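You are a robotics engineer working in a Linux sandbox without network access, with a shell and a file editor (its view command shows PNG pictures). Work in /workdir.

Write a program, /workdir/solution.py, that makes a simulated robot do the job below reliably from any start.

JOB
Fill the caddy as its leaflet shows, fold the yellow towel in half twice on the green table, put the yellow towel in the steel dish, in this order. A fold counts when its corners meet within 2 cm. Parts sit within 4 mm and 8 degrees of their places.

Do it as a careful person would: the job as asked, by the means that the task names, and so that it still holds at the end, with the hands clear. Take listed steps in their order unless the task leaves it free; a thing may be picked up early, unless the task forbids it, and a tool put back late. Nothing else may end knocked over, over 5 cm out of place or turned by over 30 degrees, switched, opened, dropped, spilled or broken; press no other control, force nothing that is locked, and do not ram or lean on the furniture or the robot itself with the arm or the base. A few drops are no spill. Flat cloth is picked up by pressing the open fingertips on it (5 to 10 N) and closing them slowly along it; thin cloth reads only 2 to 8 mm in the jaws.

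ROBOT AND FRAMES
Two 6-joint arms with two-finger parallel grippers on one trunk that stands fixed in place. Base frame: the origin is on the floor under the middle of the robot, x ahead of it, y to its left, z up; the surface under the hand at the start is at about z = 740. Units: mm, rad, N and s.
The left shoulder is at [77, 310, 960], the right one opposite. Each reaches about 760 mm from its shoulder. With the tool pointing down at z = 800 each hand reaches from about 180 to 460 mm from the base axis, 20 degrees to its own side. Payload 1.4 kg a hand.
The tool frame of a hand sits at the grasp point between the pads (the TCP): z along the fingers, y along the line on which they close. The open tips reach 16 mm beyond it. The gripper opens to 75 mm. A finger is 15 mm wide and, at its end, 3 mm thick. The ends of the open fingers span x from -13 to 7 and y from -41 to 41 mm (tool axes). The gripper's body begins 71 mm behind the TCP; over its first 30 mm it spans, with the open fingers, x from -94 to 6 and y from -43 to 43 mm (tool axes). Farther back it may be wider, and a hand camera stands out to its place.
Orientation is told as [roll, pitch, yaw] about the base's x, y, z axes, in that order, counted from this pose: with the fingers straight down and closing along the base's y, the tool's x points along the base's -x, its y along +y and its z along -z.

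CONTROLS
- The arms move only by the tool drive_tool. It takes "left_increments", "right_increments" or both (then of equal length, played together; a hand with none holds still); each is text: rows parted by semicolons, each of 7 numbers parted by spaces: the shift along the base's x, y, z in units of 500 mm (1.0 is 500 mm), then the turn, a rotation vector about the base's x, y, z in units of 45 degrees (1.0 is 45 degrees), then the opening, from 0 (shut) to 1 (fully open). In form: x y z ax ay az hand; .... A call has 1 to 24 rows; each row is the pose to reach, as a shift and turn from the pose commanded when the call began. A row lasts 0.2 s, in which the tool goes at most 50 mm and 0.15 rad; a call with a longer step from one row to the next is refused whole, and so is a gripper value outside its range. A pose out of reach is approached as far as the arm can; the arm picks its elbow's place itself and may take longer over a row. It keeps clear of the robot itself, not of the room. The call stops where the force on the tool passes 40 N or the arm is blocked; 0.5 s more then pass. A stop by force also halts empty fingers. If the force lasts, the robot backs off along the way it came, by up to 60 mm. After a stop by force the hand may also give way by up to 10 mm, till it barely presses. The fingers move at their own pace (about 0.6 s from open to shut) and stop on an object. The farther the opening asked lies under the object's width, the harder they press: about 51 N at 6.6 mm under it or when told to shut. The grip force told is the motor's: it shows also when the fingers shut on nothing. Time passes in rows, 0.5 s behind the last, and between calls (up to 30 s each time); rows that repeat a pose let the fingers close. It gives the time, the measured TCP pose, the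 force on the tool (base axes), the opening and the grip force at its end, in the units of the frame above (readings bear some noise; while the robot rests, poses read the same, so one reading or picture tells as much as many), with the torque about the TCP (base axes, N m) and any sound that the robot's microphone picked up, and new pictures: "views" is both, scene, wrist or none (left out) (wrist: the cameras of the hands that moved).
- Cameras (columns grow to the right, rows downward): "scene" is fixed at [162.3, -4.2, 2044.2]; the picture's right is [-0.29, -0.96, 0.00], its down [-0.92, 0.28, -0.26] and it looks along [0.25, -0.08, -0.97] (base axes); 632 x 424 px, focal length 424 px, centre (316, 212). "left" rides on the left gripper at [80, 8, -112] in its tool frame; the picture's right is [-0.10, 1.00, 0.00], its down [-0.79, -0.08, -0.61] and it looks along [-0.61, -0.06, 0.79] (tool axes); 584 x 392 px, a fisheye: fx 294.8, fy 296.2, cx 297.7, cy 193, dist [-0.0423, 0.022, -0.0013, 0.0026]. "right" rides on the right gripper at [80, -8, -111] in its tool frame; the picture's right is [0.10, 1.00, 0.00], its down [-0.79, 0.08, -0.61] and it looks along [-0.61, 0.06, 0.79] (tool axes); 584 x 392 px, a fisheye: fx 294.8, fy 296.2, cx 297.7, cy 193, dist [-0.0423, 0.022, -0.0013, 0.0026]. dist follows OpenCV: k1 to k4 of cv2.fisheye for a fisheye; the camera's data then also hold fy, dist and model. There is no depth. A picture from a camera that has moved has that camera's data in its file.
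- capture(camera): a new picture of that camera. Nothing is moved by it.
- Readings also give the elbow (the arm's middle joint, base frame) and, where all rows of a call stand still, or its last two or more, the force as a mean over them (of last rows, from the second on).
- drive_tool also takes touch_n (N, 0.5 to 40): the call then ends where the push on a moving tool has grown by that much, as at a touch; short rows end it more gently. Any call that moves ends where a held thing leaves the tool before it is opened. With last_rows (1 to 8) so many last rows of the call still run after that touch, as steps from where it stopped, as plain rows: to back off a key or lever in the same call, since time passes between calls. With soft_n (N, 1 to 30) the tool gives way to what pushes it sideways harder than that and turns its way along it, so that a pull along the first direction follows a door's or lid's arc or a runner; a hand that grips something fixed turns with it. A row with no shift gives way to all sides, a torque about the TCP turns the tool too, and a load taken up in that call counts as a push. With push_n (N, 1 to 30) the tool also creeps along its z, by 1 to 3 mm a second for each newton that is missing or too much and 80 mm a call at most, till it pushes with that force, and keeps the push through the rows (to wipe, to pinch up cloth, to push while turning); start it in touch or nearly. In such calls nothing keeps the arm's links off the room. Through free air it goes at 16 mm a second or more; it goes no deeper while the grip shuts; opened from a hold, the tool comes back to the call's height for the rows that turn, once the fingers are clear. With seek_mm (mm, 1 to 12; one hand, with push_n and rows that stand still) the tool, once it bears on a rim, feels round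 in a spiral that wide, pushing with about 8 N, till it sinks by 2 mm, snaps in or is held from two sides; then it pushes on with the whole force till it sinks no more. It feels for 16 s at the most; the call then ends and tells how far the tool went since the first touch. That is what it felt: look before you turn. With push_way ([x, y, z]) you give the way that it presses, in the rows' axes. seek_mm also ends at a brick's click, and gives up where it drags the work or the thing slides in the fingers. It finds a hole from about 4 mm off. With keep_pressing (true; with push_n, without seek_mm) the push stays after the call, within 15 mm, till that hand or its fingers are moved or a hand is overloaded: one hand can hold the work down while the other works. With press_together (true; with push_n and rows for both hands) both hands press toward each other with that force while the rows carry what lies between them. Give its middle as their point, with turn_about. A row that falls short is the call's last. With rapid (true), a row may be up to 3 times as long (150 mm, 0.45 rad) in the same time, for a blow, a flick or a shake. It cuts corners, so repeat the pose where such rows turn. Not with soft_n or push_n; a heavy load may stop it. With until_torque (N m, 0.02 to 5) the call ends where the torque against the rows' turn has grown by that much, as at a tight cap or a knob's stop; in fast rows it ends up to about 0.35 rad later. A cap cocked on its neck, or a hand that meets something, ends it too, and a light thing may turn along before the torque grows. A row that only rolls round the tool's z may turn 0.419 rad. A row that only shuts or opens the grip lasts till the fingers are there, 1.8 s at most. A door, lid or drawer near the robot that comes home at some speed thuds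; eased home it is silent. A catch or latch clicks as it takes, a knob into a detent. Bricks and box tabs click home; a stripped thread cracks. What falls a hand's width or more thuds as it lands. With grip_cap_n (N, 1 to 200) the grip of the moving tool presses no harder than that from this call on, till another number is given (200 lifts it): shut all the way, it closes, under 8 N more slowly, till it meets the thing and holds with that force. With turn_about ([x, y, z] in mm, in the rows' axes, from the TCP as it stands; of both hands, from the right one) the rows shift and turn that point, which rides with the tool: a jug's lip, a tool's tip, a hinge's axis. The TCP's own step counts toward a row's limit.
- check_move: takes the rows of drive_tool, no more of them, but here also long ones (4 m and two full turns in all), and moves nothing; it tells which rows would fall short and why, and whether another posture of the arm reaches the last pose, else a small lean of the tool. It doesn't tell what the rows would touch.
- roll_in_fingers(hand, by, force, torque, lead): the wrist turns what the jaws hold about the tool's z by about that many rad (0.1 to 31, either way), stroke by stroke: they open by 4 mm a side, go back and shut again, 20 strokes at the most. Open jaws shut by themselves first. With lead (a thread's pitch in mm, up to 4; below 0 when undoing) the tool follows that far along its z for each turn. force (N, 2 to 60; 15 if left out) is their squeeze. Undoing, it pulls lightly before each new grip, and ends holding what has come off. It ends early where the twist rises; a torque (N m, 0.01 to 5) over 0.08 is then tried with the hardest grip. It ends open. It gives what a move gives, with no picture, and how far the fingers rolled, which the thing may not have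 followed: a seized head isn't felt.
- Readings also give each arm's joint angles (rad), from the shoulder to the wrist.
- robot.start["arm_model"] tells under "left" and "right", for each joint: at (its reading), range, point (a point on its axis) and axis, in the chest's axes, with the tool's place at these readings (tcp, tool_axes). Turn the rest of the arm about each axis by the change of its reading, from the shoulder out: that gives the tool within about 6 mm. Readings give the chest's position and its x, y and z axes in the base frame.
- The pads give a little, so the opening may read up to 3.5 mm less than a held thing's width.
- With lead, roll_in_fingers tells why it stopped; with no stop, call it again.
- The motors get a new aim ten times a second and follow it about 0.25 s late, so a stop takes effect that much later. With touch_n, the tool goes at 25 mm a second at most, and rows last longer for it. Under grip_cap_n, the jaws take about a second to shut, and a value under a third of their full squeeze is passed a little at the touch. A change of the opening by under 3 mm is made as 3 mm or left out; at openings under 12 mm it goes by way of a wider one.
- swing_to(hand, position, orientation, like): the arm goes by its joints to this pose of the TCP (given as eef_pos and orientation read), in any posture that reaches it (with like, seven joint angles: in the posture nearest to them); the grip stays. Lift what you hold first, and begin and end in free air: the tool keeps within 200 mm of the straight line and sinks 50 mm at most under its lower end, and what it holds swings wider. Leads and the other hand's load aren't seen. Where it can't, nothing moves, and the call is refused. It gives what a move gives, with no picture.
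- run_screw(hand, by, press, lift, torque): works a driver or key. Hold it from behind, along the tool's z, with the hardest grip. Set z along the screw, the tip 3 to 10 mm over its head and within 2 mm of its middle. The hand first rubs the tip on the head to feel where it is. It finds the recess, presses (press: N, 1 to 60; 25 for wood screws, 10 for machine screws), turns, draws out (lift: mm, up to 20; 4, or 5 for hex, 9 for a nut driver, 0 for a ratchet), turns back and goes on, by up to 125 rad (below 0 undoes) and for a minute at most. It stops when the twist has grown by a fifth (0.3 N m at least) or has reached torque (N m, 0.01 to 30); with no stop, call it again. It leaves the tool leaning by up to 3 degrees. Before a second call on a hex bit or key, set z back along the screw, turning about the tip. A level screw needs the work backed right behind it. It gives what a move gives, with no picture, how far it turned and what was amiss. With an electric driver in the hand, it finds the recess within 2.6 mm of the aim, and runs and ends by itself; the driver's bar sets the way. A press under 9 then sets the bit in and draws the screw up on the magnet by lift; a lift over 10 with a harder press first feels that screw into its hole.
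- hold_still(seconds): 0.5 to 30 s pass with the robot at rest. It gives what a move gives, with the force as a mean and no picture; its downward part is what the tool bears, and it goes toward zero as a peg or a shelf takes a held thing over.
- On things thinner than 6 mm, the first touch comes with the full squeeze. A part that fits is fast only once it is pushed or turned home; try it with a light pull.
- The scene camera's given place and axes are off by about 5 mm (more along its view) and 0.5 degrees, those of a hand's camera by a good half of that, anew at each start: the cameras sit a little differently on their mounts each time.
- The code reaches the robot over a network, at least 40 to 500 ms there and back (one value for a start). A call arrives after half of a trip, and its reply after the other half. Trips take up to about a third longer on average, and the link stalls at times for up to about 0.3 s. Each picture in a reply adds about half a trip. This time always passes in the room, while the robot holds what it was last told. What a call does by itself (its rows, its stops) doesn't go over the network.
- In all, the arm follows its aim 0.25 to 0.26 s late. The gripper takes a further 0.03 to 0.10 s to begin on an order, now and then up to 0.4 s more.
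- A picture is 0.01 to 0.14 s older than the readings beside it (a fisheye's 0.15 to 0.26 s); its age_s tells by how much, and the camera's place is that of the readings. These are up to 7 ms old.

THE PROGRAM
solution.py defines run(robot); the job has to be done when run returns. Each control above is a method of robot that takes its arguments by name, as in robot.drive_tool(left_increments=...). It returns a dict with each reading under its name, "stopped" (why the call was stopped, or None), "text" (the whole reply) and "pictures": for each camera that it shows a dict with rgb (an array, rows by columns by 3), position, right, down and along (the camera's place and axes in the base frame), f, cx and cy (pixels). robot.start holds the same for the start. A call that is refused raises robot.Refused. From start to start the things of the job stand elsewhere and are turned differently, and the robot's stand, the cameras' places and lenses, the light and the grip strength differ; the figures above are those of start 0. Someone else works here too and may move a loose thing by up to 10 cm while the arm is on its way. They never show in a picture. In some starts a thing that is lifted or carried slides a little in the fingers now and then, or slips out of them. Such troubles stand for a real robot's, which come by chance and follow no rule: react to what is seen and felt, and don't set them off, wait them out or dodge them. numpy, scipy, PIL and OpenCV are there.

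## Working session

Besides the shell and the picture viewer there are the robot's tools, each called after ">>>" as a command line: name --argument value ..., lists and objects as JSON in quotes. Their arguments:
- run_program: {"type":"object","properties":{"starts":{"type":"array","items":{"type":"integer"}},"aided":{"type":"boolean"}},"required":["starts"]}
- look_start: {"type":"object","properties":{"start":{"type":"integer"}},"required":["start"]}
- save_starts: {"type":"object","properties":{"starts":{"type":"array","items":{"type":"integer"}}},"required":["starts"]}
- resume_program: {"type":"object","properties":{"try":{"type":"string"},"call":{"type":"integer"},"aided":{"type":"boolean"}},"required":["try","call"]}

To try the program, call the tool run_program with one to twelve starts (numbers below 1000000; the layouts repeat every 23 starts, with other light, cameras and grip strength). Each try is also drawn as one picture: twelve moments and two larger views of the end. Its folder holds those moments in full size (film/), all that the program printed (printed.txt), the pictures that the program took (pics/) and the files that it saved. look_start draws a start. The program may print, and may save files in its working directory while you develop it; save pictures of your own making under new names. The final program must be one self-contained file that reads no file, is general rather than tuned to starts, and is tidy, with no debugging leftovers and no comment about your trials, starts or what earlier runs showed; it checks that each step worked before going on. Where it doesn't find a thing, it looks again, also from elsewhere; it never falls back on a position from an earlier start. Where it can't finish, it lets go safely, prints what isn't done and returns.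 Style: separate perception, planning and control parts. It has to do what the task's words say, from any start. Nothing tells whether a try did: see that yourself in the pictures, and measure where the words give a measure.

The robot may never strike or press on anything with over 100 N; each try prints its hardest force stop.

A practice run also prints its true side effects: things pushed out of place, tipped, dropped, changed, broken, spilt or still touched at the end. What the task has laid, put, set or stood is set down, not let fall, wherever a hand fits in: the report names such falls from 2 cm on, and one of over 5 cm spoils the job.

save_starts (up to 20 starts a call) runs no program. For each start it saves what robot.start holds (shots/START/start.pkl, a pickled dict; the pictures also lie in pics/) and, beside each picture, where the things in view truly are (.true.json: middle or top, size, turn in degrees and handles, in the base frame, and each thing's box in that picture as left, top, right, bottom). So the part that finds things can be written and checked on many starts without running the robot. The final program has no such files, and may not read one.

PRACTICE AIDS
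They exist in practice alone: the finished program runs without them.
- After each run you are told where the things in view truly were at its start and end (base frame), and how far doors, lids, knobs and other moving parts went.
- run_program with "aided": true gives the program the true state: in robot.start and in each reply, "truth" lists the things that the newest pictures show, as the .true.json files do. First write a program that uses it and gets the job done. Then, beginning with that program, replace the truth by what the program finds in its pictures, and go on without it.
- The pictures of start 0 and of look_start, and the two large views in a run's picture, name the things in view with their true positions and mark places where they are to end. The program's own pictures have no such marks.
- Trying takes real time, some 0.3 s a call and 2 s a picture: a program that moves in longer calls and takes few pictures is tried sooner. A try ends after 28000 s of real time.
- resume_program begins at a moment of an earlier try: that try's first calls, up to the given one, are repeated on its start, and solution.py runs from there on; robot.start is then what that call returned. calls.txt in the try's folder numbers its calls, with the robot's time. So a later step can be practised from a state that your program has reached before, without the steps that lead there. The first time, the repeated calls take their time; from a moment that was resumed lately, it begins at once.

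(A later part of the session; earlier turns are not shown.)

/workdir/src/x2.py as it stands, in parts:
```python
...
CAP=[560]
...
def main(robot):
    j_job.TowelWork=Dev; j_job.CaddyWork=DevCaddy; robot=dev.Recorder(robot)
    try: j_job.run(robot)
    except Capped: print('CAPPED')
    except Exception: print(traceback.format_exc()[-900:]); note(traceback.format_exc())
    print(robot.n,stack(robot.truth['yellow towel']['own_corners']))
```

```bash
cd /workdir && wc -l src/*.py && cat src/x2.py && cat w/build.py
```

```text
   218 src/a_geom.py
   502 src/b_calib.py
   359 src/c_things.py
   143 src/d_scene.py
   287 src/d_towel.py
    36 src/dev.py
   592 src/e_cloth.py
   172 src/e_space.py
   179 src/e_transfer.py
   163 src/f_rig.py
   107 src/g_moves.py
   342 src/h_caddy.py
   583 src/i_towel.py
    51 src/j_job.py
    46 src/m0.py
   101 src/x0.py
    51 src/x1.py
    44 src/x11.py
    38 src/x12.py
    28 src/x13.py
    13 src/x14.py
    67 src/x2.py
  4122 total
"""dev-only: towel experiments"""
from j_job import *
import j_job
from x1 import ticket,save,resume,tow
import dev,pickle,os,traceback
def top(op,M,tag):
    c=np.array(op.rig.robot.truth['yellow towel']['own_corners']); n=op.rig.robot.n
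    im=np.nan_to_num(M.rgb).clip(0,255).astype(np.uint8)[::-1,::-1,::-1].copy(); px=lambda q:(int(M.grid.shape[1]-1-M.grid.cells(q)[1]),int(M.grid.shape[0]-1-M.grid.cells(q)[0]))
    for i,q in enumerate(c): cv2.circle(im,px(q),1,(0,0,255),-1); cv2.putText(im,str(i),(px(q)[0]+(-12,4,4,-12)[i],px(q)[1]+(12,-3,12,-3)[i]),0,.35,(0,0,255),1)
    for q in M.corners()[:5] if tag!='rect' else (): cv2.putText(im,'%.1f'%q.flaw,(px(q.point-30*q.inward)[0]-10,px(q.point-30*q.inward)[1]+4),0,.4,(255,255,255),1)
    o=px(M.middle) if M.area else (130,130); o=np.clip(o,130,M.grid.shape[0]-130); cv2.imwrite(f'top_{n:03d}_{tag}.png',im[o[1]-130:o[1]+130,o[0]-130:o[0]+130]); pickle.dump((M.grid,M.rgb,M.quality,M.bare,c),open(f'map_{n:03d}.pkl','wb'))
def stack(c,yaw=0.):
    """corner offsets in a frame of this yaw, lowest first"""
    c=np.array(c); i=lambda v:str(np.round(v).astype(int).tolist()).replace(' ',''); R=rot_z(-yaw)
    if distance.pdist(c[:,:2]).max()<120:
        k=np.argsort(c[:,2]); c=c[k]; return 'four '+''.join(map(str,k))+i(c[0])+' '+' '.join(i(R@(q-c[0])) for q in c[1:])+' max %.0f'%distance.pdist(c[:,:2]).max()
    out=[]
    for pair in sorted(((0,1),(2,3)),key=lambda p:-(R@c[p[0]])[1]):
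        a,b=sorted(c[list(pair)],key=lambda q:q[2]); out.append(i(a)+i(R@(b-a)))
    return 'pairs '+' '.join(out)
CAP=[560]
class Capped(Exception): pass
class Dev(TowelWork):
    yaw=0.; slides=0; setbacks=0; eyes=('right',)
    def corners(s): return s.rig.robot.truth['yellow towel']['own_corners']
    def st(s): return stack(s.corners(),s.yaw)
    def log(s,tag,shoot=True):
        if shoot:
            for k in s.eyes: s.rig.picture(k)
        t=s.rig.robot.truth['yellow towel']
        note(tag,s.st(),'' if t['call']==s.rig.robot.n else 'OLD','tips',*[s.rig.hand(k).to_world(19*UP).round() for k in s.holds],*(['dish',next((np.round(v[:2]) for k,v in s.rig.robot.truth['steel dish'].items() if k in('centre','top','top_centre')),list(s.rig.robot.truth['steel dish']))] if s.folds==2 else []))
    def log_map(s,M,tag,*more):
        top(s.operator,M,tag); note(tag,s.st() if tag=='rect' else np.array(s.corners()).astype(int)[:,:2].tolist(),*more)
    def log_move(s,m):
        I=lambda p:np.round(p[:2]).astype(int).tolist(); c=np.array(s.corners()); who=lambda q:(lambda d:'%s/%.1f'%(d.argmin() if d.min()<25 else '-',q.doubt))(np.linalg.norm((c-q.point)[:,:2],axis=1))
        if isinstance(m,Haul): note('MOVE haul',m.side,I(m.first.p),I(m.last.p))
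        elif isinstance(m,Pair): note('MOVE pair',*[(who(p.corner),I(p.corner.point)) for p in m.pinches.values()])
        else: note('MOVE','drag' if m.partner is None else 'tug',m.pinch.side,m.pinch.hem,who(m.pinch.corner),I(m.pinch.corner.point),I(m.way[-1].p),m.partner)
    def turn_back(s,f): note('MOVE back'); super().turn_back(f)
    def unfold(s,f): note('MOVE unfold'); super().unfold(f)
    def lift(s,site): s.yaw=bearing(site.R[:,0]); super().lift(site)
    def advance(s):
        if s.rig.robot.n>CAP[0]+(60 if s.folds==2 else 0) and not s.stowed: raise Capped()
        save(s.operator,'r%03d'%s.rig.robot.n,s); print('round',s.rig.robot.n,s.folds,s.st() if s.folds else '')
        return super().advance()
    def fold_again(s,page):
        super().fold_again(page); note('==',s.st())
def wedge(op):
    pose=op.scene.things['leaflet'].pose; slope=unit((LEAFLET_HEIGHT,0.,LEAFLET_HALF[0]))
    op.scene.things['leaflet']=Block(pose,[slope,slope*(-1,1,1),(0,1,0),(0,-1,0),UP],[LEAFLET_HALF[0]*slope[0]]*2+[LEAFLET_HALF[1]]*2+[LEAFLET_HEIGHT])
def guard(T,f):
    try: f()
    except Trouble as e: print('TROUBLE',e,T.rig.robot.n,T.st()); note('TROUBLE',e)
class DevCaddy(CaddyWork):
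    def fill(s):
        try: super().fill()
        except Trouble as e:
            print('CADDY FAILED',e); note('CADDY FAILED',e); save(s.operator,'failed')
            for side,load in s.operator.loads.items():
                if load: s.set_down(side,load.name)
        save(s.operator,'caddy')
def main(robot):
    j_job.TowelWork=Dev; j_job.CaddyWork=DevCaddy; robot=dev.Recorder(robot)
    try: j_job.run(robot)
    except Capped: print('CAPPED')
    except Exception: print(traceback.format_exc()[-900:]); note(traceback.format_exc())
    print(robot.n,stack(robot.truth['yellow towel']['own_corners']))
"""concatenate src/ into one file without the dev logging: build.py [out]"""
import ast,sys,re
FILES='a_geom b_calib c_things d_towel d_scene e_space e_transfer e_cloth f_rig g_moves h_caddy i_towel j_job'.split()
def is_log(n):
    if not (isinstance(n,ast.Expr) and isinstance(n.value,ast.Call)): return False
    f=n.value.func; return (isinstance(f,ast.Name) and f.id=='note') or (isinstance(f,ast.Attribute) and f.attr in('log','log_map','log_move') and getattr(f.value,'id','')=='self')
parts=[open('/workdir/src/header.txt').read().rstrip()]
for name in FILES:
    s=open(f'/workdir/src/{name}.py').read(); lines=s.split('\n'); drop={i for i,l in enumerate(lines) if '# build: drop' in l}
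    for n in ast.walk(ast.parse(s)):
        for field in('body','orelse'):
            b=getattr(n,field,None)
            if isinstance(b,list) and b and all(map(is_log,b)): print('ONLY LOG',name,b[0].lineno)
        if is_log(n): drop|=set(range(n.lineno-1,n.end_lineno))
    parts.append('\n'.join(l for i,l in enumerate(lines) if i not in drop).strip('\n'))
out=parts[0]+'\n'+'\n\n\n'.join(parts[1:])+'\n'; out=re.sub(r'\n{4,}','\n\n\n',out); ast.parse(out)
for word in('note(','self.log','truth','dev.','self.film','pickle','open('):
    for i,l in enumerate(out.split('\n')):
        if re.search(r'(?<![\w])'+re.escape(word),l): print('LEFT',word,i+1,l.strip()[:80])
open(sys.argv[1] if len(sys.argv)>1 else '/workdir/w/built.py','w').write(out); print(out.count('\n'),'lines; longest',max(map(len,out.split('\n'))))
```

```bash
cd /workdir && rm -rf src_076 && cp -r src src_076 && cat > solution.py <<'EOF'
import sys; sys.path.insert(0,'/workdir/src_076')
from x2 import *
CAP[0]=700
def run(robot): main(robot)
EOF
python w/build.py && cd /tmp && python -c "
import sys; sys.path.insert(0,'/workdir'); import solution; print('ok')"; cd /workdir; cat src/j_job.py; cat src/i_towel.py
```

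```text
3653 lines; longest 140
ok
from i_towel import *  # build: drop

# ======================================================================================
# The job
# ======================================================================================


class Job:
    def __init__(self, robot):
        self.operator = Operator(robot)
        self.caddy, self.towel = CaddyWork(self.operator), TowelWork(self.operator)

    def look_round(self):
        for _ in STATION_SHIFTS:
            self.operator.survey()
            missing = {"caddy", "dish", "towel"} - set(self.operator.scene.things)
            if not missing:
                return
        raise Trouble(f"the {' and the '.join(sorted(missing))} cannot be found")

    def do(self):
        self.look_round()
        self.caddy.fill()
        berth = self.towel.planner.caddy_berth()
        if self.operator.calibration.caddy.p[1] < berth:
            self.caddy.slide_to(berth)
        self.towel.finish()

    def clear_hands(self):
        """Put down whatever the hands hold and take them out of the way."""
        steps = [functools.partial(self.caddy.set_down, side, load.name) for side, load in self.operator.loads.items() if load]
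        for step in (*steps, self.towel.let_go, *(functools.partial(self.operator.park, side) for side in SIDES)):
            try:
                step()
            except Trouble as trouble:
                print(f"While clearing the hands, {trouble}.")

    def undone(self):
        steps = [f"put the {name} in the caddy" for name in SEATS if name not in self.operator.scene.seated]
        steps += ["fold the towel once", "fold the towel a second time"][self.towel.folds:]
        return steps + ["put the towel in the dish"] * (not self.towel.stowed)


def run(robot):
    job = Job(robot)
    try:
        job.do()
    except Trouble as trouble:
        print(f"Giving up: {trouble}.")
    job.clear_hands()
    print(f"Not done: {', '.join(job.undone())}." if job.undone() else "Done.")
from h_caddy import *  # build: drop

# ======================================================================================
# Control: taking and leaving cloth
# ======================================================================================


class Hold:
    """Cloth in a hand: the opening that gathered it, and toward which finger (1 or -1 along y) its edge lies."""

    def __init__(self, opening, edge, pinch=None):
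        self.opening, self.edge, self.pinch = opening, edge, pinch


class ClothHands:
    """The ways in which the hands take cloth and leave it."""

    def __init__(self, operator):
        self.operator, self.rig, self.scene, self.space = operator, operator.rig, operator.scene, operator.space
        self.planner = ClothPlanner(self.space)
        self.holds = {}

    def map_towel(self, middle, size=150.0, cell=2.0, z=CLOTH_Z):
        """Look at the towel from above till all of its outline is well seen."""
        self.operator.park("left")
        towel = TowelMap(middle, 225.0 * cell, cell, z)
        points = Grid(np.subtract(middle[:2], size), np.add(middle[:2], size), size).points(z).reshape(-1, 3)
        for _ in range(4):
            view = self.operator.view("right", points, (300.0, 360.0, 420.0), towel.eyes)
            towel.add(view, self.scene.hidden("towel", "dish"))
            if not towel.area:
                self.scene.lost.add("towel")
                raise Trouble("the towel is not where it was")
            points = towel.doubtful(0.12)[::3]
            if len(points) < 2:
                break
            points = points + 25.0 * line_of_sight(towel.middle, points)[0]
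        self.scene.things["towel"] = Heap(towel)
        return towel

    def sight(self, side, point, reach, under=0, z=CLOTH_Z):
        """The corner near the point as the hand's own camera shows it now, in the arm's terms; or None."""
        view = self.operator.look(side)
        patch = TowelMap(point, 130.0, 1.0, z)
        patch.add(view, self.scene.hidden("towel"))
        seen = patch.corner_near(point, reach)
        return seen and (seen.uppermost(view, under) if under else seen).placed(view.slack)

    def sight_edge(self, side, frame):
        """The frame, shifted onto the cloth's edge as the hand's own camera shows it now, in the arm's terms."""
        view = self.operator.look(side)
        patch = TowelMap(frame.p, 130.0, 1.0, CLOTH_Z + LAYER)
        patch.add(view, self.scene.hidden("towel"))
        edge = patch.edge_near(frame)
        note('edge', side, edge and edge.p - frame.p)
        if edge is None:
            raise Trouble("the towel's edge is not where it was")
        return view.slack @ edge

    def hover(self, side, pose, opening):
        """Bring the hand to where its camera shows the cloth that it is to touch at this pose."""
        self.operator.note_arms()
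        above = self.planner.sighting(side, pose, opening)
        if above is None:
            raise Trouble(f"the {side} hand cannot get at the towel")
        self.operator.go(side, above, opening, ignore=("towel",))

    def press(self, poses, force):
        """Bring the fingertips down to these poses from just above, and press them on the cloth."""
        rig = self.rig
        above = {side: pose.shifted(8.0 * UP) for side, pose in poses.items()}
        rig.follow({side: [pose] for side, pose in above.items()}, step=25.0)
        rig.settle(above, 1.0, 2)
        rig.nudge({side: rig.arms[side].give(pose, -force * UP, pose.to_world(FINGER_TIP * UP)) - 8.0 * np.eye(6)[2]
                   for side, pose in poses.items()}, step=10.0, rest=2)

    def wipe(self, openings, still):
        """Bring the fingers to these openings slowly; one (1 or -1 along y; 0 for neither) stays where it is."""
        arms = self.rig.arms
        changes = {side: opening - arms[side].width for side, opening in openings.items()}
        shares = np.linspace(0.0, 1.0, 2 + round(max(map(abs, changes.values())) / 7.0))[1:]
        shifts = {side: -still[side] * changes[side] / 2 * unit(at_height(self.rig.hand(side).R[:, 1], 0.0))
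                  for side in openings}
        done = self.rig.drive({side: [arms[side].aim.shifted(share * shifts[side]) for share in shares] for side in openings},
                              {side: list(arms[side].width + shares * changes[side]) for side in openings})
        if not done:
            self.rig.grip(openings, 2)
        return shifts

    def gather(self, side, pose, hold, force, least, most=FULL_OPENING):
        """Shut the open fingertips on the cloth, toward the inner one, and lift it a little; tells whether they hold enough."""
        self.press({side: pose}, force)
        shift = self.wipe({side: 0.0}, {side: -0.9 * hold.edge})[side]
        self.rig.move(side, pose.shifted(0.6 * shift + 18.0 * UP), step=12.0)
        self.holds[side] = hold
        note('pinch', side, hold.opening, force, 'tilt', tilt_of(pose) * 57, 'width', self.rig.arms[side].width)
        if not least <= self.rig.arms[side].width <= most:
            self.leave({side: pose.shifted(0.6 * shift)})
        return side in self.holds

    def aim_at(self, pinch, reach):
        """Look at the corner from close by, and give the pinch of it as it is seen and the hand's pose; or None.

        A pinch from the top needs no more than the map, if the corner does not show well from there.
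        """
        self.operator.note_arms()
        rough = self.planner.beside(pinch)
        if rough is None:
            return None
        self.hover(pinch.side, rough[1], pinch.opening)
        seen = self.sight(pinch.side, pinch.corner.point, reach, pinch.corner.under, pinch.rim)
        note('sight', pinch.side, seen and (seen.point - pinch.corner.point, round(seen.flaw, 1)))
        exact = seen and seen.inward @ pinch.corner.inward > 0.8 and self.planner.beside(pinch.anew(seen, pinch.grasps))
        return exact or (rough if pinch.grasp.out < 0.0 else None)

    def take_corner(self, pinch, reach=35.0):
        """Pinch the corner, by one grasp after the other until the fingers hold the layers that they are to."""
        side, grasps = pinch.side, pinch.grasps
        for k, grasp in enumerate(grasps):
            aim = self.aim_at(pinch.anew(pinch.corner, grasps[k:]), reach)
            if aim is not None:
                pinch, pose = aim
                hold = Hold(grasp.opening, -np.sign(pose.R[:, 1] @ pinch.across), pinch)
                if self.gather(side, pose, hold, grasp.force, grasp.least, SINGLE_RIDGE if pinch.corner.under == 1 else FULL_OPENING):
                    return
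        raise Trouble(f"the {side} hand does not get hold of the towel's corner")

    def scoop(self, scoop):
        """Shut the leaning hand on the cloth's edge."""
        side, rig, shares = scoop.side, self.rig, np.linspace(0.0, 1.0, 9)[1:]
        for deeper in (0.0, 5.0):
            self.hover(side, scoop.pose, scoop.OPENING)
            pose = scoop.pose.shifted(self.sight_edge(side, scoop.edge).p - scoop.edge.p - 0.4 * deeper * UP)
            rig.move(side, pose.shifted(8.0 * (UP - scoop.edge.R[:, 0])), pose, step=20.0)
            rig.settle({side: pose}, 1.0, 2)
            slide = scoop.slide + deeper * scoop.edge.R[:, 0]
            if not rig.drive({side: [rig.arms[side].aim.shifted(share * slide) for share in shares]},
                             {side: list(scoop.OPENING * (1.0 - shares))}):
                rig.grip({side: 0.0}, 2)
            note('scoop', side, rig.arms[side].width)
            if rig.arms[side].width > 1.0:
                self.holds[side] = Hold(scoop.OPENING, 0.0)
                return
            self.slip_off(side, -scoop.edge.R[:, 0])
        raise Trouble(f"the {side} hand does not get hold of the towel's edge")

    def slip_off(self, side, away):
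        """Open the leaning hand in the air and draw it back from the cloth."""
        self.holds.pop(side, None)
        self.rig.grip({side: 36.0}, 3)
        hand = self.rig.hand(side)
        self.rig.move(side, hand.shifted(-40.0 * hand.R[:, 2]), hand.shifted(60.0 * (away - hand.R[:, 2])), step=25.0)

    def back_out(self, side, away):
        """Open the leaning hand over the cloth, keeping its lower finger up, and draw it out from under what it held."""
        arm, hand = self.rig.arms[side], self.rig.hand(side)
        upward = np.sign(hand.R[2, 1]) * hand.R[:, 1]
        steps = ((12.0, 0.0), (18.0, 0.0), (24.0, 0.0), (30.0, 3.0), (36.0, 10.0), (40.0, 22.0), (40.0, 38.0), (40.0, 55.0))
        self.holds.pop(side)
        self.rig.drive({side: [arm.aim.shifted(max(width - 22.0, 0.0) / 2 * upward + back * (away + UP / 4)) for width, back in steps]},
                       {side: [width for width, _ in steps]})
        self.operator.rise(side, 70.0)

    def check_holds(self):
        if any(self.rig.arms[side].width < 1.0 for side in self.holds):
            raise Trouble("the towel has slipped out of the fingers")

    def lift_off(self, poses):
        self.rig.follow({side: [self.space.lifted(side, pose, pose.p[2] + rise) or pose for rise in (10.0, 45.0)]
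                         for side, pose in poses.items()}, step=15.0)

    def leave(self, poses, force=3.0):
        """Set the held cloth down, and wipe what the fingers have gathered flat again toward its edge."""
        self.press(poses, force)
        holds = {side: self.holds.pop(side) for side in poses}
        shifts = self.wipe({side: min(hold.opening + 12.0, FULL_OPENING) for side, hold in holds.items()},
                           {side: -hold.edge for side, hold in holds.items()})
        self.lift_off({side: pose.shifted(shifts[side]) for side, pose in poses.items()})

    def let_go(self):
        """Lower whatever cloth the hands still hold onto the table, open them and go up."""
        downs = {}
        for side in self.holds:
            hand = self.rig.hand(side)
            poses = (self.planner.hand_at(side, at_height(hand.p + shift, CLOTH_Z + 15.0), bearing(-hand.R[:, 0]), lean=True)
                     for shift in (0.3 * (hand.p[2] - CLOTH_Z - 40.0) * heading(0.0), np.zeros(3)))
            downs[side] = next((pose for pose in poses if self.planner.free(side, pose, 50.0)), hand)
        self.holds = {}
        if downs:
            self.rig.follow({side: [pose] for side, pose in downs.items()}, step=25.0)
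            self.rig.grip({side: 50.0 for side in downs}, 3)
        for side in SIDES:
            if self.rig.hand(side).p[2] < TABLE_Z + 110.0:
                self.operator.rise(side, 60.0)

    def drag(self, drag):
        """Take a corner and draw it along; it is left at the end, unless the other hand is to take its partner."""
        side = drag.pinch.side
        self.operator.park(other(side))
        self.take_corner(drag.pinch)
        self.rig.move(side, *drag.way[:-1], drag.way[-1].shifted(12.0 * UP), step=28.0)
        self.check_holds()
        if drag.partner is None:
            self.leave({side: drag.way[-1]})

    def haul(self, haul):
        """Take the heap by its middle and slide it along the table."""
        side = haul.side
        self.operator.park(other(side))
        self.hover(side, haul.first, 60.0)
        if not self.gather(side, haul.first, Hold(60.0, 0.0), 8.0, 1.0):
            raise Trouble(f"the {side} hand does not get hold of the towel")
        self.rig.move(side, haul.last.shifted(15.0 * UP), haul.last.shifted(6.0 * UP), step=22.0)
        self.holds.pop(side)
        self.rig.grip({side: 55.0}, 3)
        self.operator.rise(side, 70.0)


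# ======================================================================================
# Control: spreading, folding and stowing the towel
# ======================================================================================
ROUNDS = 60
# The corners of a fold are to look no farther apart than this; a picture makes their gap a little wider than it is.
MEETING = 20.5


def line_between(corners):
    """The frame on the line from the "right" to the "left" corner, with y that way, and the hem's span along it."""
    across = at_height(corners["left"] - corners["right"], 0.0)
    span = min(np.linalg.norm(across), TOWEL_WIDTH + 3.0)
    height = (corners["left"][2] + corners["right"][2]) / 2
    return Pose(at_height(corners["right"] + span / 2 * unit(across), height), rot_z(bearing(across) - math.pi / 2)), span


class TowelWork(ClothHands):
    """Spreads the towel, folds it twice and lays it in the dish."""

    def __init__(self, operator):
        super().__init__(operator)
        self.tried, self.left_at, self.drags = [], None, 0
        self.folds, self.yaw, self.slides, self.stowed = 0, 0.0, 0, False
        self.skew, self.refolds, self.setbacks = SKEW, 0, 0

    def spread(self, towel):
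        """Make one move toward holding a short hem in both hands; tells whether they now do."""
        for move in filter(None, self.planner.spreading_moves(towel, self.left_at, self.drags)):
            kind = (type(move), getattr(move, "partner", None) is None)
< truncated lines 301-339 >
...uble("the hem's other corner does not lie free")

    def take_pair(self, pair):
        self.operator.park("left")
        for side in SIDES[::-1]:
            self.take_corner(pair.pinches[side])
            self.holds[side].pinch = pair.stances[side]

    def pinches(self):
        return {side: self.holds[side].pinch for side in SIDES}

    def hem_hands(self, line, span, *stop):
        return self.planner.hem_hands(self.pinches(), line, span, *stop)

    def carry_hem(self, line, span, way, step=25.0, rest=1):
        """Carry the held side through these places (ahead, height), counted from a line on the table."""
        self.carry([self.hem_hands(line, span, *stop) for stop in way], step, rest)

    def carry(self, stops, step, rest=1):
        if None in stops:
            raise Trouble("the hands cannot carry the towel there")
        if not self.rig.follow({side: [stop[side] for stop in stops] for side in SIDES}, step=step, rest=rest):
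            raise Trouble("the hands were stopped with the towel")
        self.check_holds()

    def lift(self, site):
        """Lift the held hem off the table where it lies, and bring it over the site."""
        line = line_between({side: at_height(self.rig.hand(side).p, CLOTH_Z) for side in SIDES})[0]
        self.drags, self.left_at = 0, None
        for share in (0.3, 0.6, 1.0) if self.rig.hand("right").p[2] < TABLE_Z + 150.0 else ():
            stop = (0.0, 0.6 * share * TOWEL_LENGTH)
            if share == 1.0 or self.hem_hands(line.toward(site, share), TOWEL_WIDTH, *stop):
                self.carry_hem(line.toward(site, share), TOWEL_WIDTH, [stop], 30.0, 0)

    def hang(self, site, shake):
        self.carry_hem(site, TOWEL_WIDTH, [HANG], 35.0, 6)
        if shake:
            beats = [site.R @ beat for beat in [(30.0, 0.0, 0.0), (-20.0, 0.0, -55.0)] * 4 + [(0.0, 0.0, 0.0)] * 6]
            self.rig.drive({side: [self.rig.arms[side].aim.shifted(beat) for beat in beats] for side in SIDES}, rapid=True)
        self.log('hang')

    def lay_out(self):
        """Lay the hanging towel out away from the robot, which leaves its other hem free."""
        site, way = self.planner.flat_site(self.pinches()) or (None, None)
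        if site is None:
            raise Trouble("there is no room to lay the towel out")
        self.lift(site)
        self.hang(site, True)
        self.carry_hem(site, TOWEL_WIDTH, way)
        self.holds = {}
        self.rig.grip({side: 50.0 for side in SIDES}, 4)
        self.lift_off({side: self.rig.hand(side) for side in SIDES})
        self.scene.things["towel"].middle = site.to_world((TOWEL_LENGTH / 2, 0.0, 0.0))

    def lower_corners(self, line, reach):
        """The square corners near this line's ends, each as its own hand sees it."""
        found = {}
        for side in SIDES:
            seen = self.sight(side, line.to_world((0.0, OUTWARD[side] * TOWEL_WIDTH / 2, 0.0)), reach)
            note('lower', side, seen and (seen.point, round(seen.flaw, 1), line.R.T @ seen.inward * 10))
            if seen is not None and seen.flaw < 3.0 and seen.inward @ line.R @ unit((1.0, -OUTWARD[side], 0.0)) > 0.85:
                found[side] = seen.point
        return found

    def bring_over(self, line):
        """Bring the held hem over the half that lies on the table; gives the lower corners near this line, or None."""
        self.carry_hem(line @ self.skew, TOWEL_WIDTH, OVER, 22.0, 0)
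        corners = {}
        for shift in (0.0, -40.0):
            self.carry_hem(line @ self.skew, TOWEL_WIDTH, [(80.0 + shift, 55.0)], 22.0)
            corners.update(self.lower_corners(line.shifted((shift + 10.0) * line.R[:, 0]), 65.0))
            if len(corners) == 2:
                break
        self.log('near', False)
        if len(corners) == 2 and abs(np.linalg.norm(corners["left"] - corners["right"]) - TOWEL_WIDTH) < 12.0:
            return corners
        return None

    def lay_over(self, corners):
        """Set the held hem down on the lower corners, and see how well it meets them."""
        line, span = line_between(corners)
        self.carry_hem(line @ self.skew, span, [(STUB + 25.0, 30.0 + LAYER)], 15.0)
        corners.update(self.lower_corners(line, 15.0))
        line, span = line_between(corners)
        hands = self.hem_hands(line @ self.skew, span, STUB, 2 * LAYER - 4.0, False)
        if hands is None:
            raise Trouble("the hands cannot set the towel down")
        self.log('before', False)
        self.leave(hands, 2.0)
        self.log('left')
        self.folds, self.yaw = 1, bearing(line.R[:, 0])
        self.scene.things["towel"].middle = line.to_world((ONCE_FOLDED[0] / 2, 0.0, 0.0))

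    def fold_once(self):
        """Hang the towel by the hem that the hands hold, lay its lower half on the table and bring that hem back over it.

        If either hem is not straight, the towel is only laid out flatter.
        """
        note('widths', [(self.rig.arms[side].width, self.holds[side].pinch.exact) for side in SIDES])
        exact = all(hold.pinch.exact and self.rig.arms[side].width < SINGLE_EDGE for side, hold in self.holds.items())
        site = exact and self.planner.fold_site(self.pinches())
        if site:
            note('site', site.p, bearing(site.R[:, 0]))
            self.lift(site)
        for attempt in range(2 if site else 0):
            self.hang(site, attempt > 0)
            self.carry_hem(site, TOWEL_WIDTH, DRAPE)
            corners = self.bring_over(site)
            if corners is not None:
                return self.lay_over(corners)
        self.lay_out()

    def gap_at(self, folded, end, layers):
        """How far the uppermost layer falls short of the others at this end of the hems, along and across them; or None."""
        frame, eyes = folded.corner_frame(-1, OUTWARD[end]), []
        points = frame.to_world([(x, y, 0.0) for x in (-20.0, 45.0) for y in (-20.0, 45.0)])
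        for _ in range(2):
            view = self.operator.view("right", points, (230.0, 270.0), eyes)
            gap = shortfall(view, frame, layers)
            note('gap', end, gap, (view.camera.pose.p - frame.p).round())
            if gap is not None:
                return gap
            eyes.append(view.camera.pose.p)
        return None

    def first_fold_is_true(self, folded):
        """Whether the corners meet, and will after the second fold; if not, the next hem is aimed to make up for the miss."""
        leeway = 1.5 * self.refolds
        if not folded.fits(ONCE_FOLDED, 11.0 + leeway):
            return False
        left, right = (self.gap_at(folded, end, 2) for end in SIDES)
        if left is None or right is None:
            return self.refolds > 0
        if max(np.linalg.norm(left) - 2.0, math.hypot(left[0], INNER_GAIN - left[1]), np.linalg.norm(right) + 2.0) < MEETING - 2.0 + leeway:
            return True
        misses = np.clip([left[0] - 2.0, right[0] - 2.0, left[1] - INNER_GAIN / 2], -10.0, 10.0) / 2
        self.skew = self.skew @ Pose((-misses[:2].mean(), misses[2], 0.0), rot_z((misses[0] - misses[1]) / TOWEL_WIDTH))
        return False

    def second_fold_is_true(self, folded):
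        leeway = max(self.refolds - 2.0, 0.0) + 1.5 * bool(self.slides)
        if not folded.fits(TWICE_FOLDED, 15.0 + 2.0 * leeway):
            return False
        gap = self.gap_at(folded, "right", 4)
        return gap is None or np.linalg.norm(gap) < MEETING + leeway

    def unfold(self, folded):
        """Take the once folded towel by its upper hem, and lay it out."""
        pair = self.planner.pair([folded.corner(-1, OUTWARD[side], 1) for side in SIDES], 1.4)
        if pair is not None:
            self.take_pair(pair)
        self.folds, self.refolds = 0, self.refolds + 1
        if pair is not None:
            self.lay_out()

    def turn_back(self, folded):
        """Open the second fold again."""
        drag = self.planner.turning_back(folded, self.stowed)
        if drag is not None:
            self.drag(drag)
            self.scene.things["towel"].middle = at_height(drag.way[-1].p + 110.0 * unit(drag.point - drag.way[-1].p), CLOTH_Z)
        self.folds, self.refolds, self.slides, self.stowed = int(drag is not None), self.refolds + 1, 0, False

    def follow_corner(self, page, reach):
        """Count the page's stops from where the staying corner now is, within `reach`; gives how far that has slid."""
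        view = self.operator.look("right")
        frame = view.slack.inverse() @ page.base
        ends = layer_ends(view, frame, CLOTH_Z, False, reach / 2 - 5.0, reach + 5.0)
        note('staying', page.base.p, ends)
        if ends is None or np.linalg.norm(ends) > reach:
            return 0.0
        page.base = page.base.shifted(page.base.R @ ends)
        return np.linalg.norm(ends)

    def lay_page(self, page, stops):
        way = [page.at("right", *stop) for stop in stops]
        if None in way:
            raise Trouble("the right hand cannot lay the towel's side down")
        self.rig.move("right", *way, step=14.0)
        self.rig.settle({"right": way[-1]}, 1.5, 1)

    def fold_again(self, page):
        """Turn the left side of the once folded towel over onto its right side."""
        across = page.base.R[:, 1]
        self.take_corner(page.pinch)
        self.log('held', False)
        self.lay_page(page, [(page.base.to_local(self.rig.hand("right").to_world(TIP_REACH * UP))[1], 22.0, 0.45)])
        self.scoop(page.scoop)
        self.log('shut', False)
        self.carry([page.both(*stop) for stop in page.RISING], 16.0)
        self.follow_corner(page, 40.0)
        self.log('top', False)
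        self.carry([page.both(*stop) for stop in page.FALLING], 16.0)
        self.log('near')
        self.slip_off("left", across)
        self.lay_page(page, page.LAYING)
        slid = self.follow_corner(page, 20.0)
        self.log('laid', False)
        if slid > 4.0:
            self.lay_page(page, page.LAYING[1:])
            self.log('laid2')
        self.back_out("right", -across)
        self.log('out')
        self.folds, self.yaw = 2, bearing(page.base.R[:, 0])
        self.scene.things["towel"].middle = page.result().frame.p

    def find_dish(self):
        dish = self.scene.things["dish"].pose
        points = dish.to_world([(x, y, 15.0) for x in (-160.0, 0.0, 160.0) for y in (-130.0, 0.0, 130.0)])
        views = []
        for _ in range(2):
            views.append(self.operator.view("right", points, (330.0, 380.0, 430.0), [view.camera.pose.p for view in views]))
        found = search_dish(views, self.scene.calibration)
        note('dish', dish.p, found and found.pose.p)
        if found is None:
            raise Trouble("the dish is not where it was")
        self.scene.things["dish"] = found

    def take_spine(self, pinch):
        """Pinch all layers of the twice folded towel by the middle of its spine."""
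        for grasp in pinch.grasps:
            pinch = pinch.anew(pinch.corner, [grasp])
            pose, middle = self.planner.pinch_hand(pinch), pinch.corner.point + pinch.inset * pinch.corner.ahead
            if pose is None:
                break
            self.hover("right", pose, grasp.opening)
            pose = pose.shifted(self.sight_edge("right", Pose(middle, rot_z(bearing(pinch.corner.behind)))).p - middle)
            if self.gather("right", pose, Hold(grasp.opening, -np.sign(pose.R[:, 1] @ pinch.across)), grasp.force, 5.5):
                return
        raise Trouble("the right hand does not get hold of all the layers")

    def stow(self, folded):
        """Slide the twice folded towel over the rim into the dish, or as far toward it as one hold allows."""
        if not self.slides:
            self.find_dish()
        slide, rig = self.planner.stowing(folded) or self.planner.stowing(folded, 3), self.rig
        if slide is None:
            raise Trouble("the right hand cannot bring the towel to the dish")
        note('stow', slide.pinch.sense, slide.complete, [round(tilt_of(pose), 2) for pose in slide.way[::3]])
        self.take_spine(slide.pinch)
        self.log('pinched')
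        last = slide.way[-1]
        self.yaw, self.scene.things["towel"].middle = bearing(slide.result.frame.R[:, 0]), slide.result.frame.p
        rig.move("right", *slide.way, step=15.0)
        self.slides, self.stowed = self.slides + 1, slide.complete
        self.holds["right"].edge = 0.0
        self.leave({"right": last.shifted((-4.0 if slide.complete else 6.0 - SLIDE_HEIGHT) * UP)})

    def find_towel(self):
        if "towel" in self.scene.lost or "towel" not in self.scene.things:
            self.scene.lost.discard("towel")
            self.operator.survey()
        if "towel" not in self.scene.things:
            raise Trouble("the towel cannot be found")
        size, cell = (100.0, 1.5) if self.folds else (150.0, 2.0)
        return self.map_towel(self.scene.things["towel"].middle, size, cell, DISH_FLOOR + LAYER if self.stowed else CLOTH_Z)

    def lies_in_dish(self, folded):
        corners = self.scene.things["dish"].pose.to_local([corner.point for corner in folded.corners()])
        return np.all(np.abs(corners[:, :2]) < np.add(DISH_HALF[:2], 8.0))

    def advance(self):
        """Look at the towel and take the next step, or a step back if it lies badly; tells whether none is left."""
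        towel = self.find_towel()
        folded, stuck = towel.rectangle(self.yaw) if self.folds else None, self.setbacks >= 3
        self.log_map(towel, 'rect' if folded else 'hems', self.folds, folded and (folded.frame.p, round(bearing(folded.frame.R[:, 0]), 2), folded.size, round(folded.stray)))
        if self.folds == 2 and folded.fits(TWICE_FOLDED, 55.0) and self.setbacks < 5:
            if stuck or not self.second_fold_is_true(folded) or self.stowed and not self.lies_in_dish(folded):
                self.turn_back(folded)
            elif self.stowed:
                return True
            else:
                self.stow(folded)
        elif self.folds and folded.fits(ONCE_FOLDED, 70.0) and self.setbacks < 5:
            page, self.folds = Page(self.planner, folded), 1
            if not stuck and page.is_feasible() and self.first_fold_is_true(folded):
                self.fold_again(page)
            else:
                self.unfold(folded)
        else:
            self.folds, self.slides, self.stowed = 0, 0, False
            if self.spread(towel):
                self.fold_once()
        self.setbacks = 0
        return False

    def finish(self):
        """Fold the towel twice and lay it in the dish."""
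        for _ in range(ROUNDS):
            try:
                if self.advance():
                    return
            except Trouble as trouble:
                note('TROUBLE', trouble)
                print(f"Trying again: {trouble}.")
                self.setbacks += 1
                self.let_go()
        raise Trouble("the towel does not come right")
```

```bash
cd /workdir && cp w/built.py w/built_076.py
```

```text
(no output)
```

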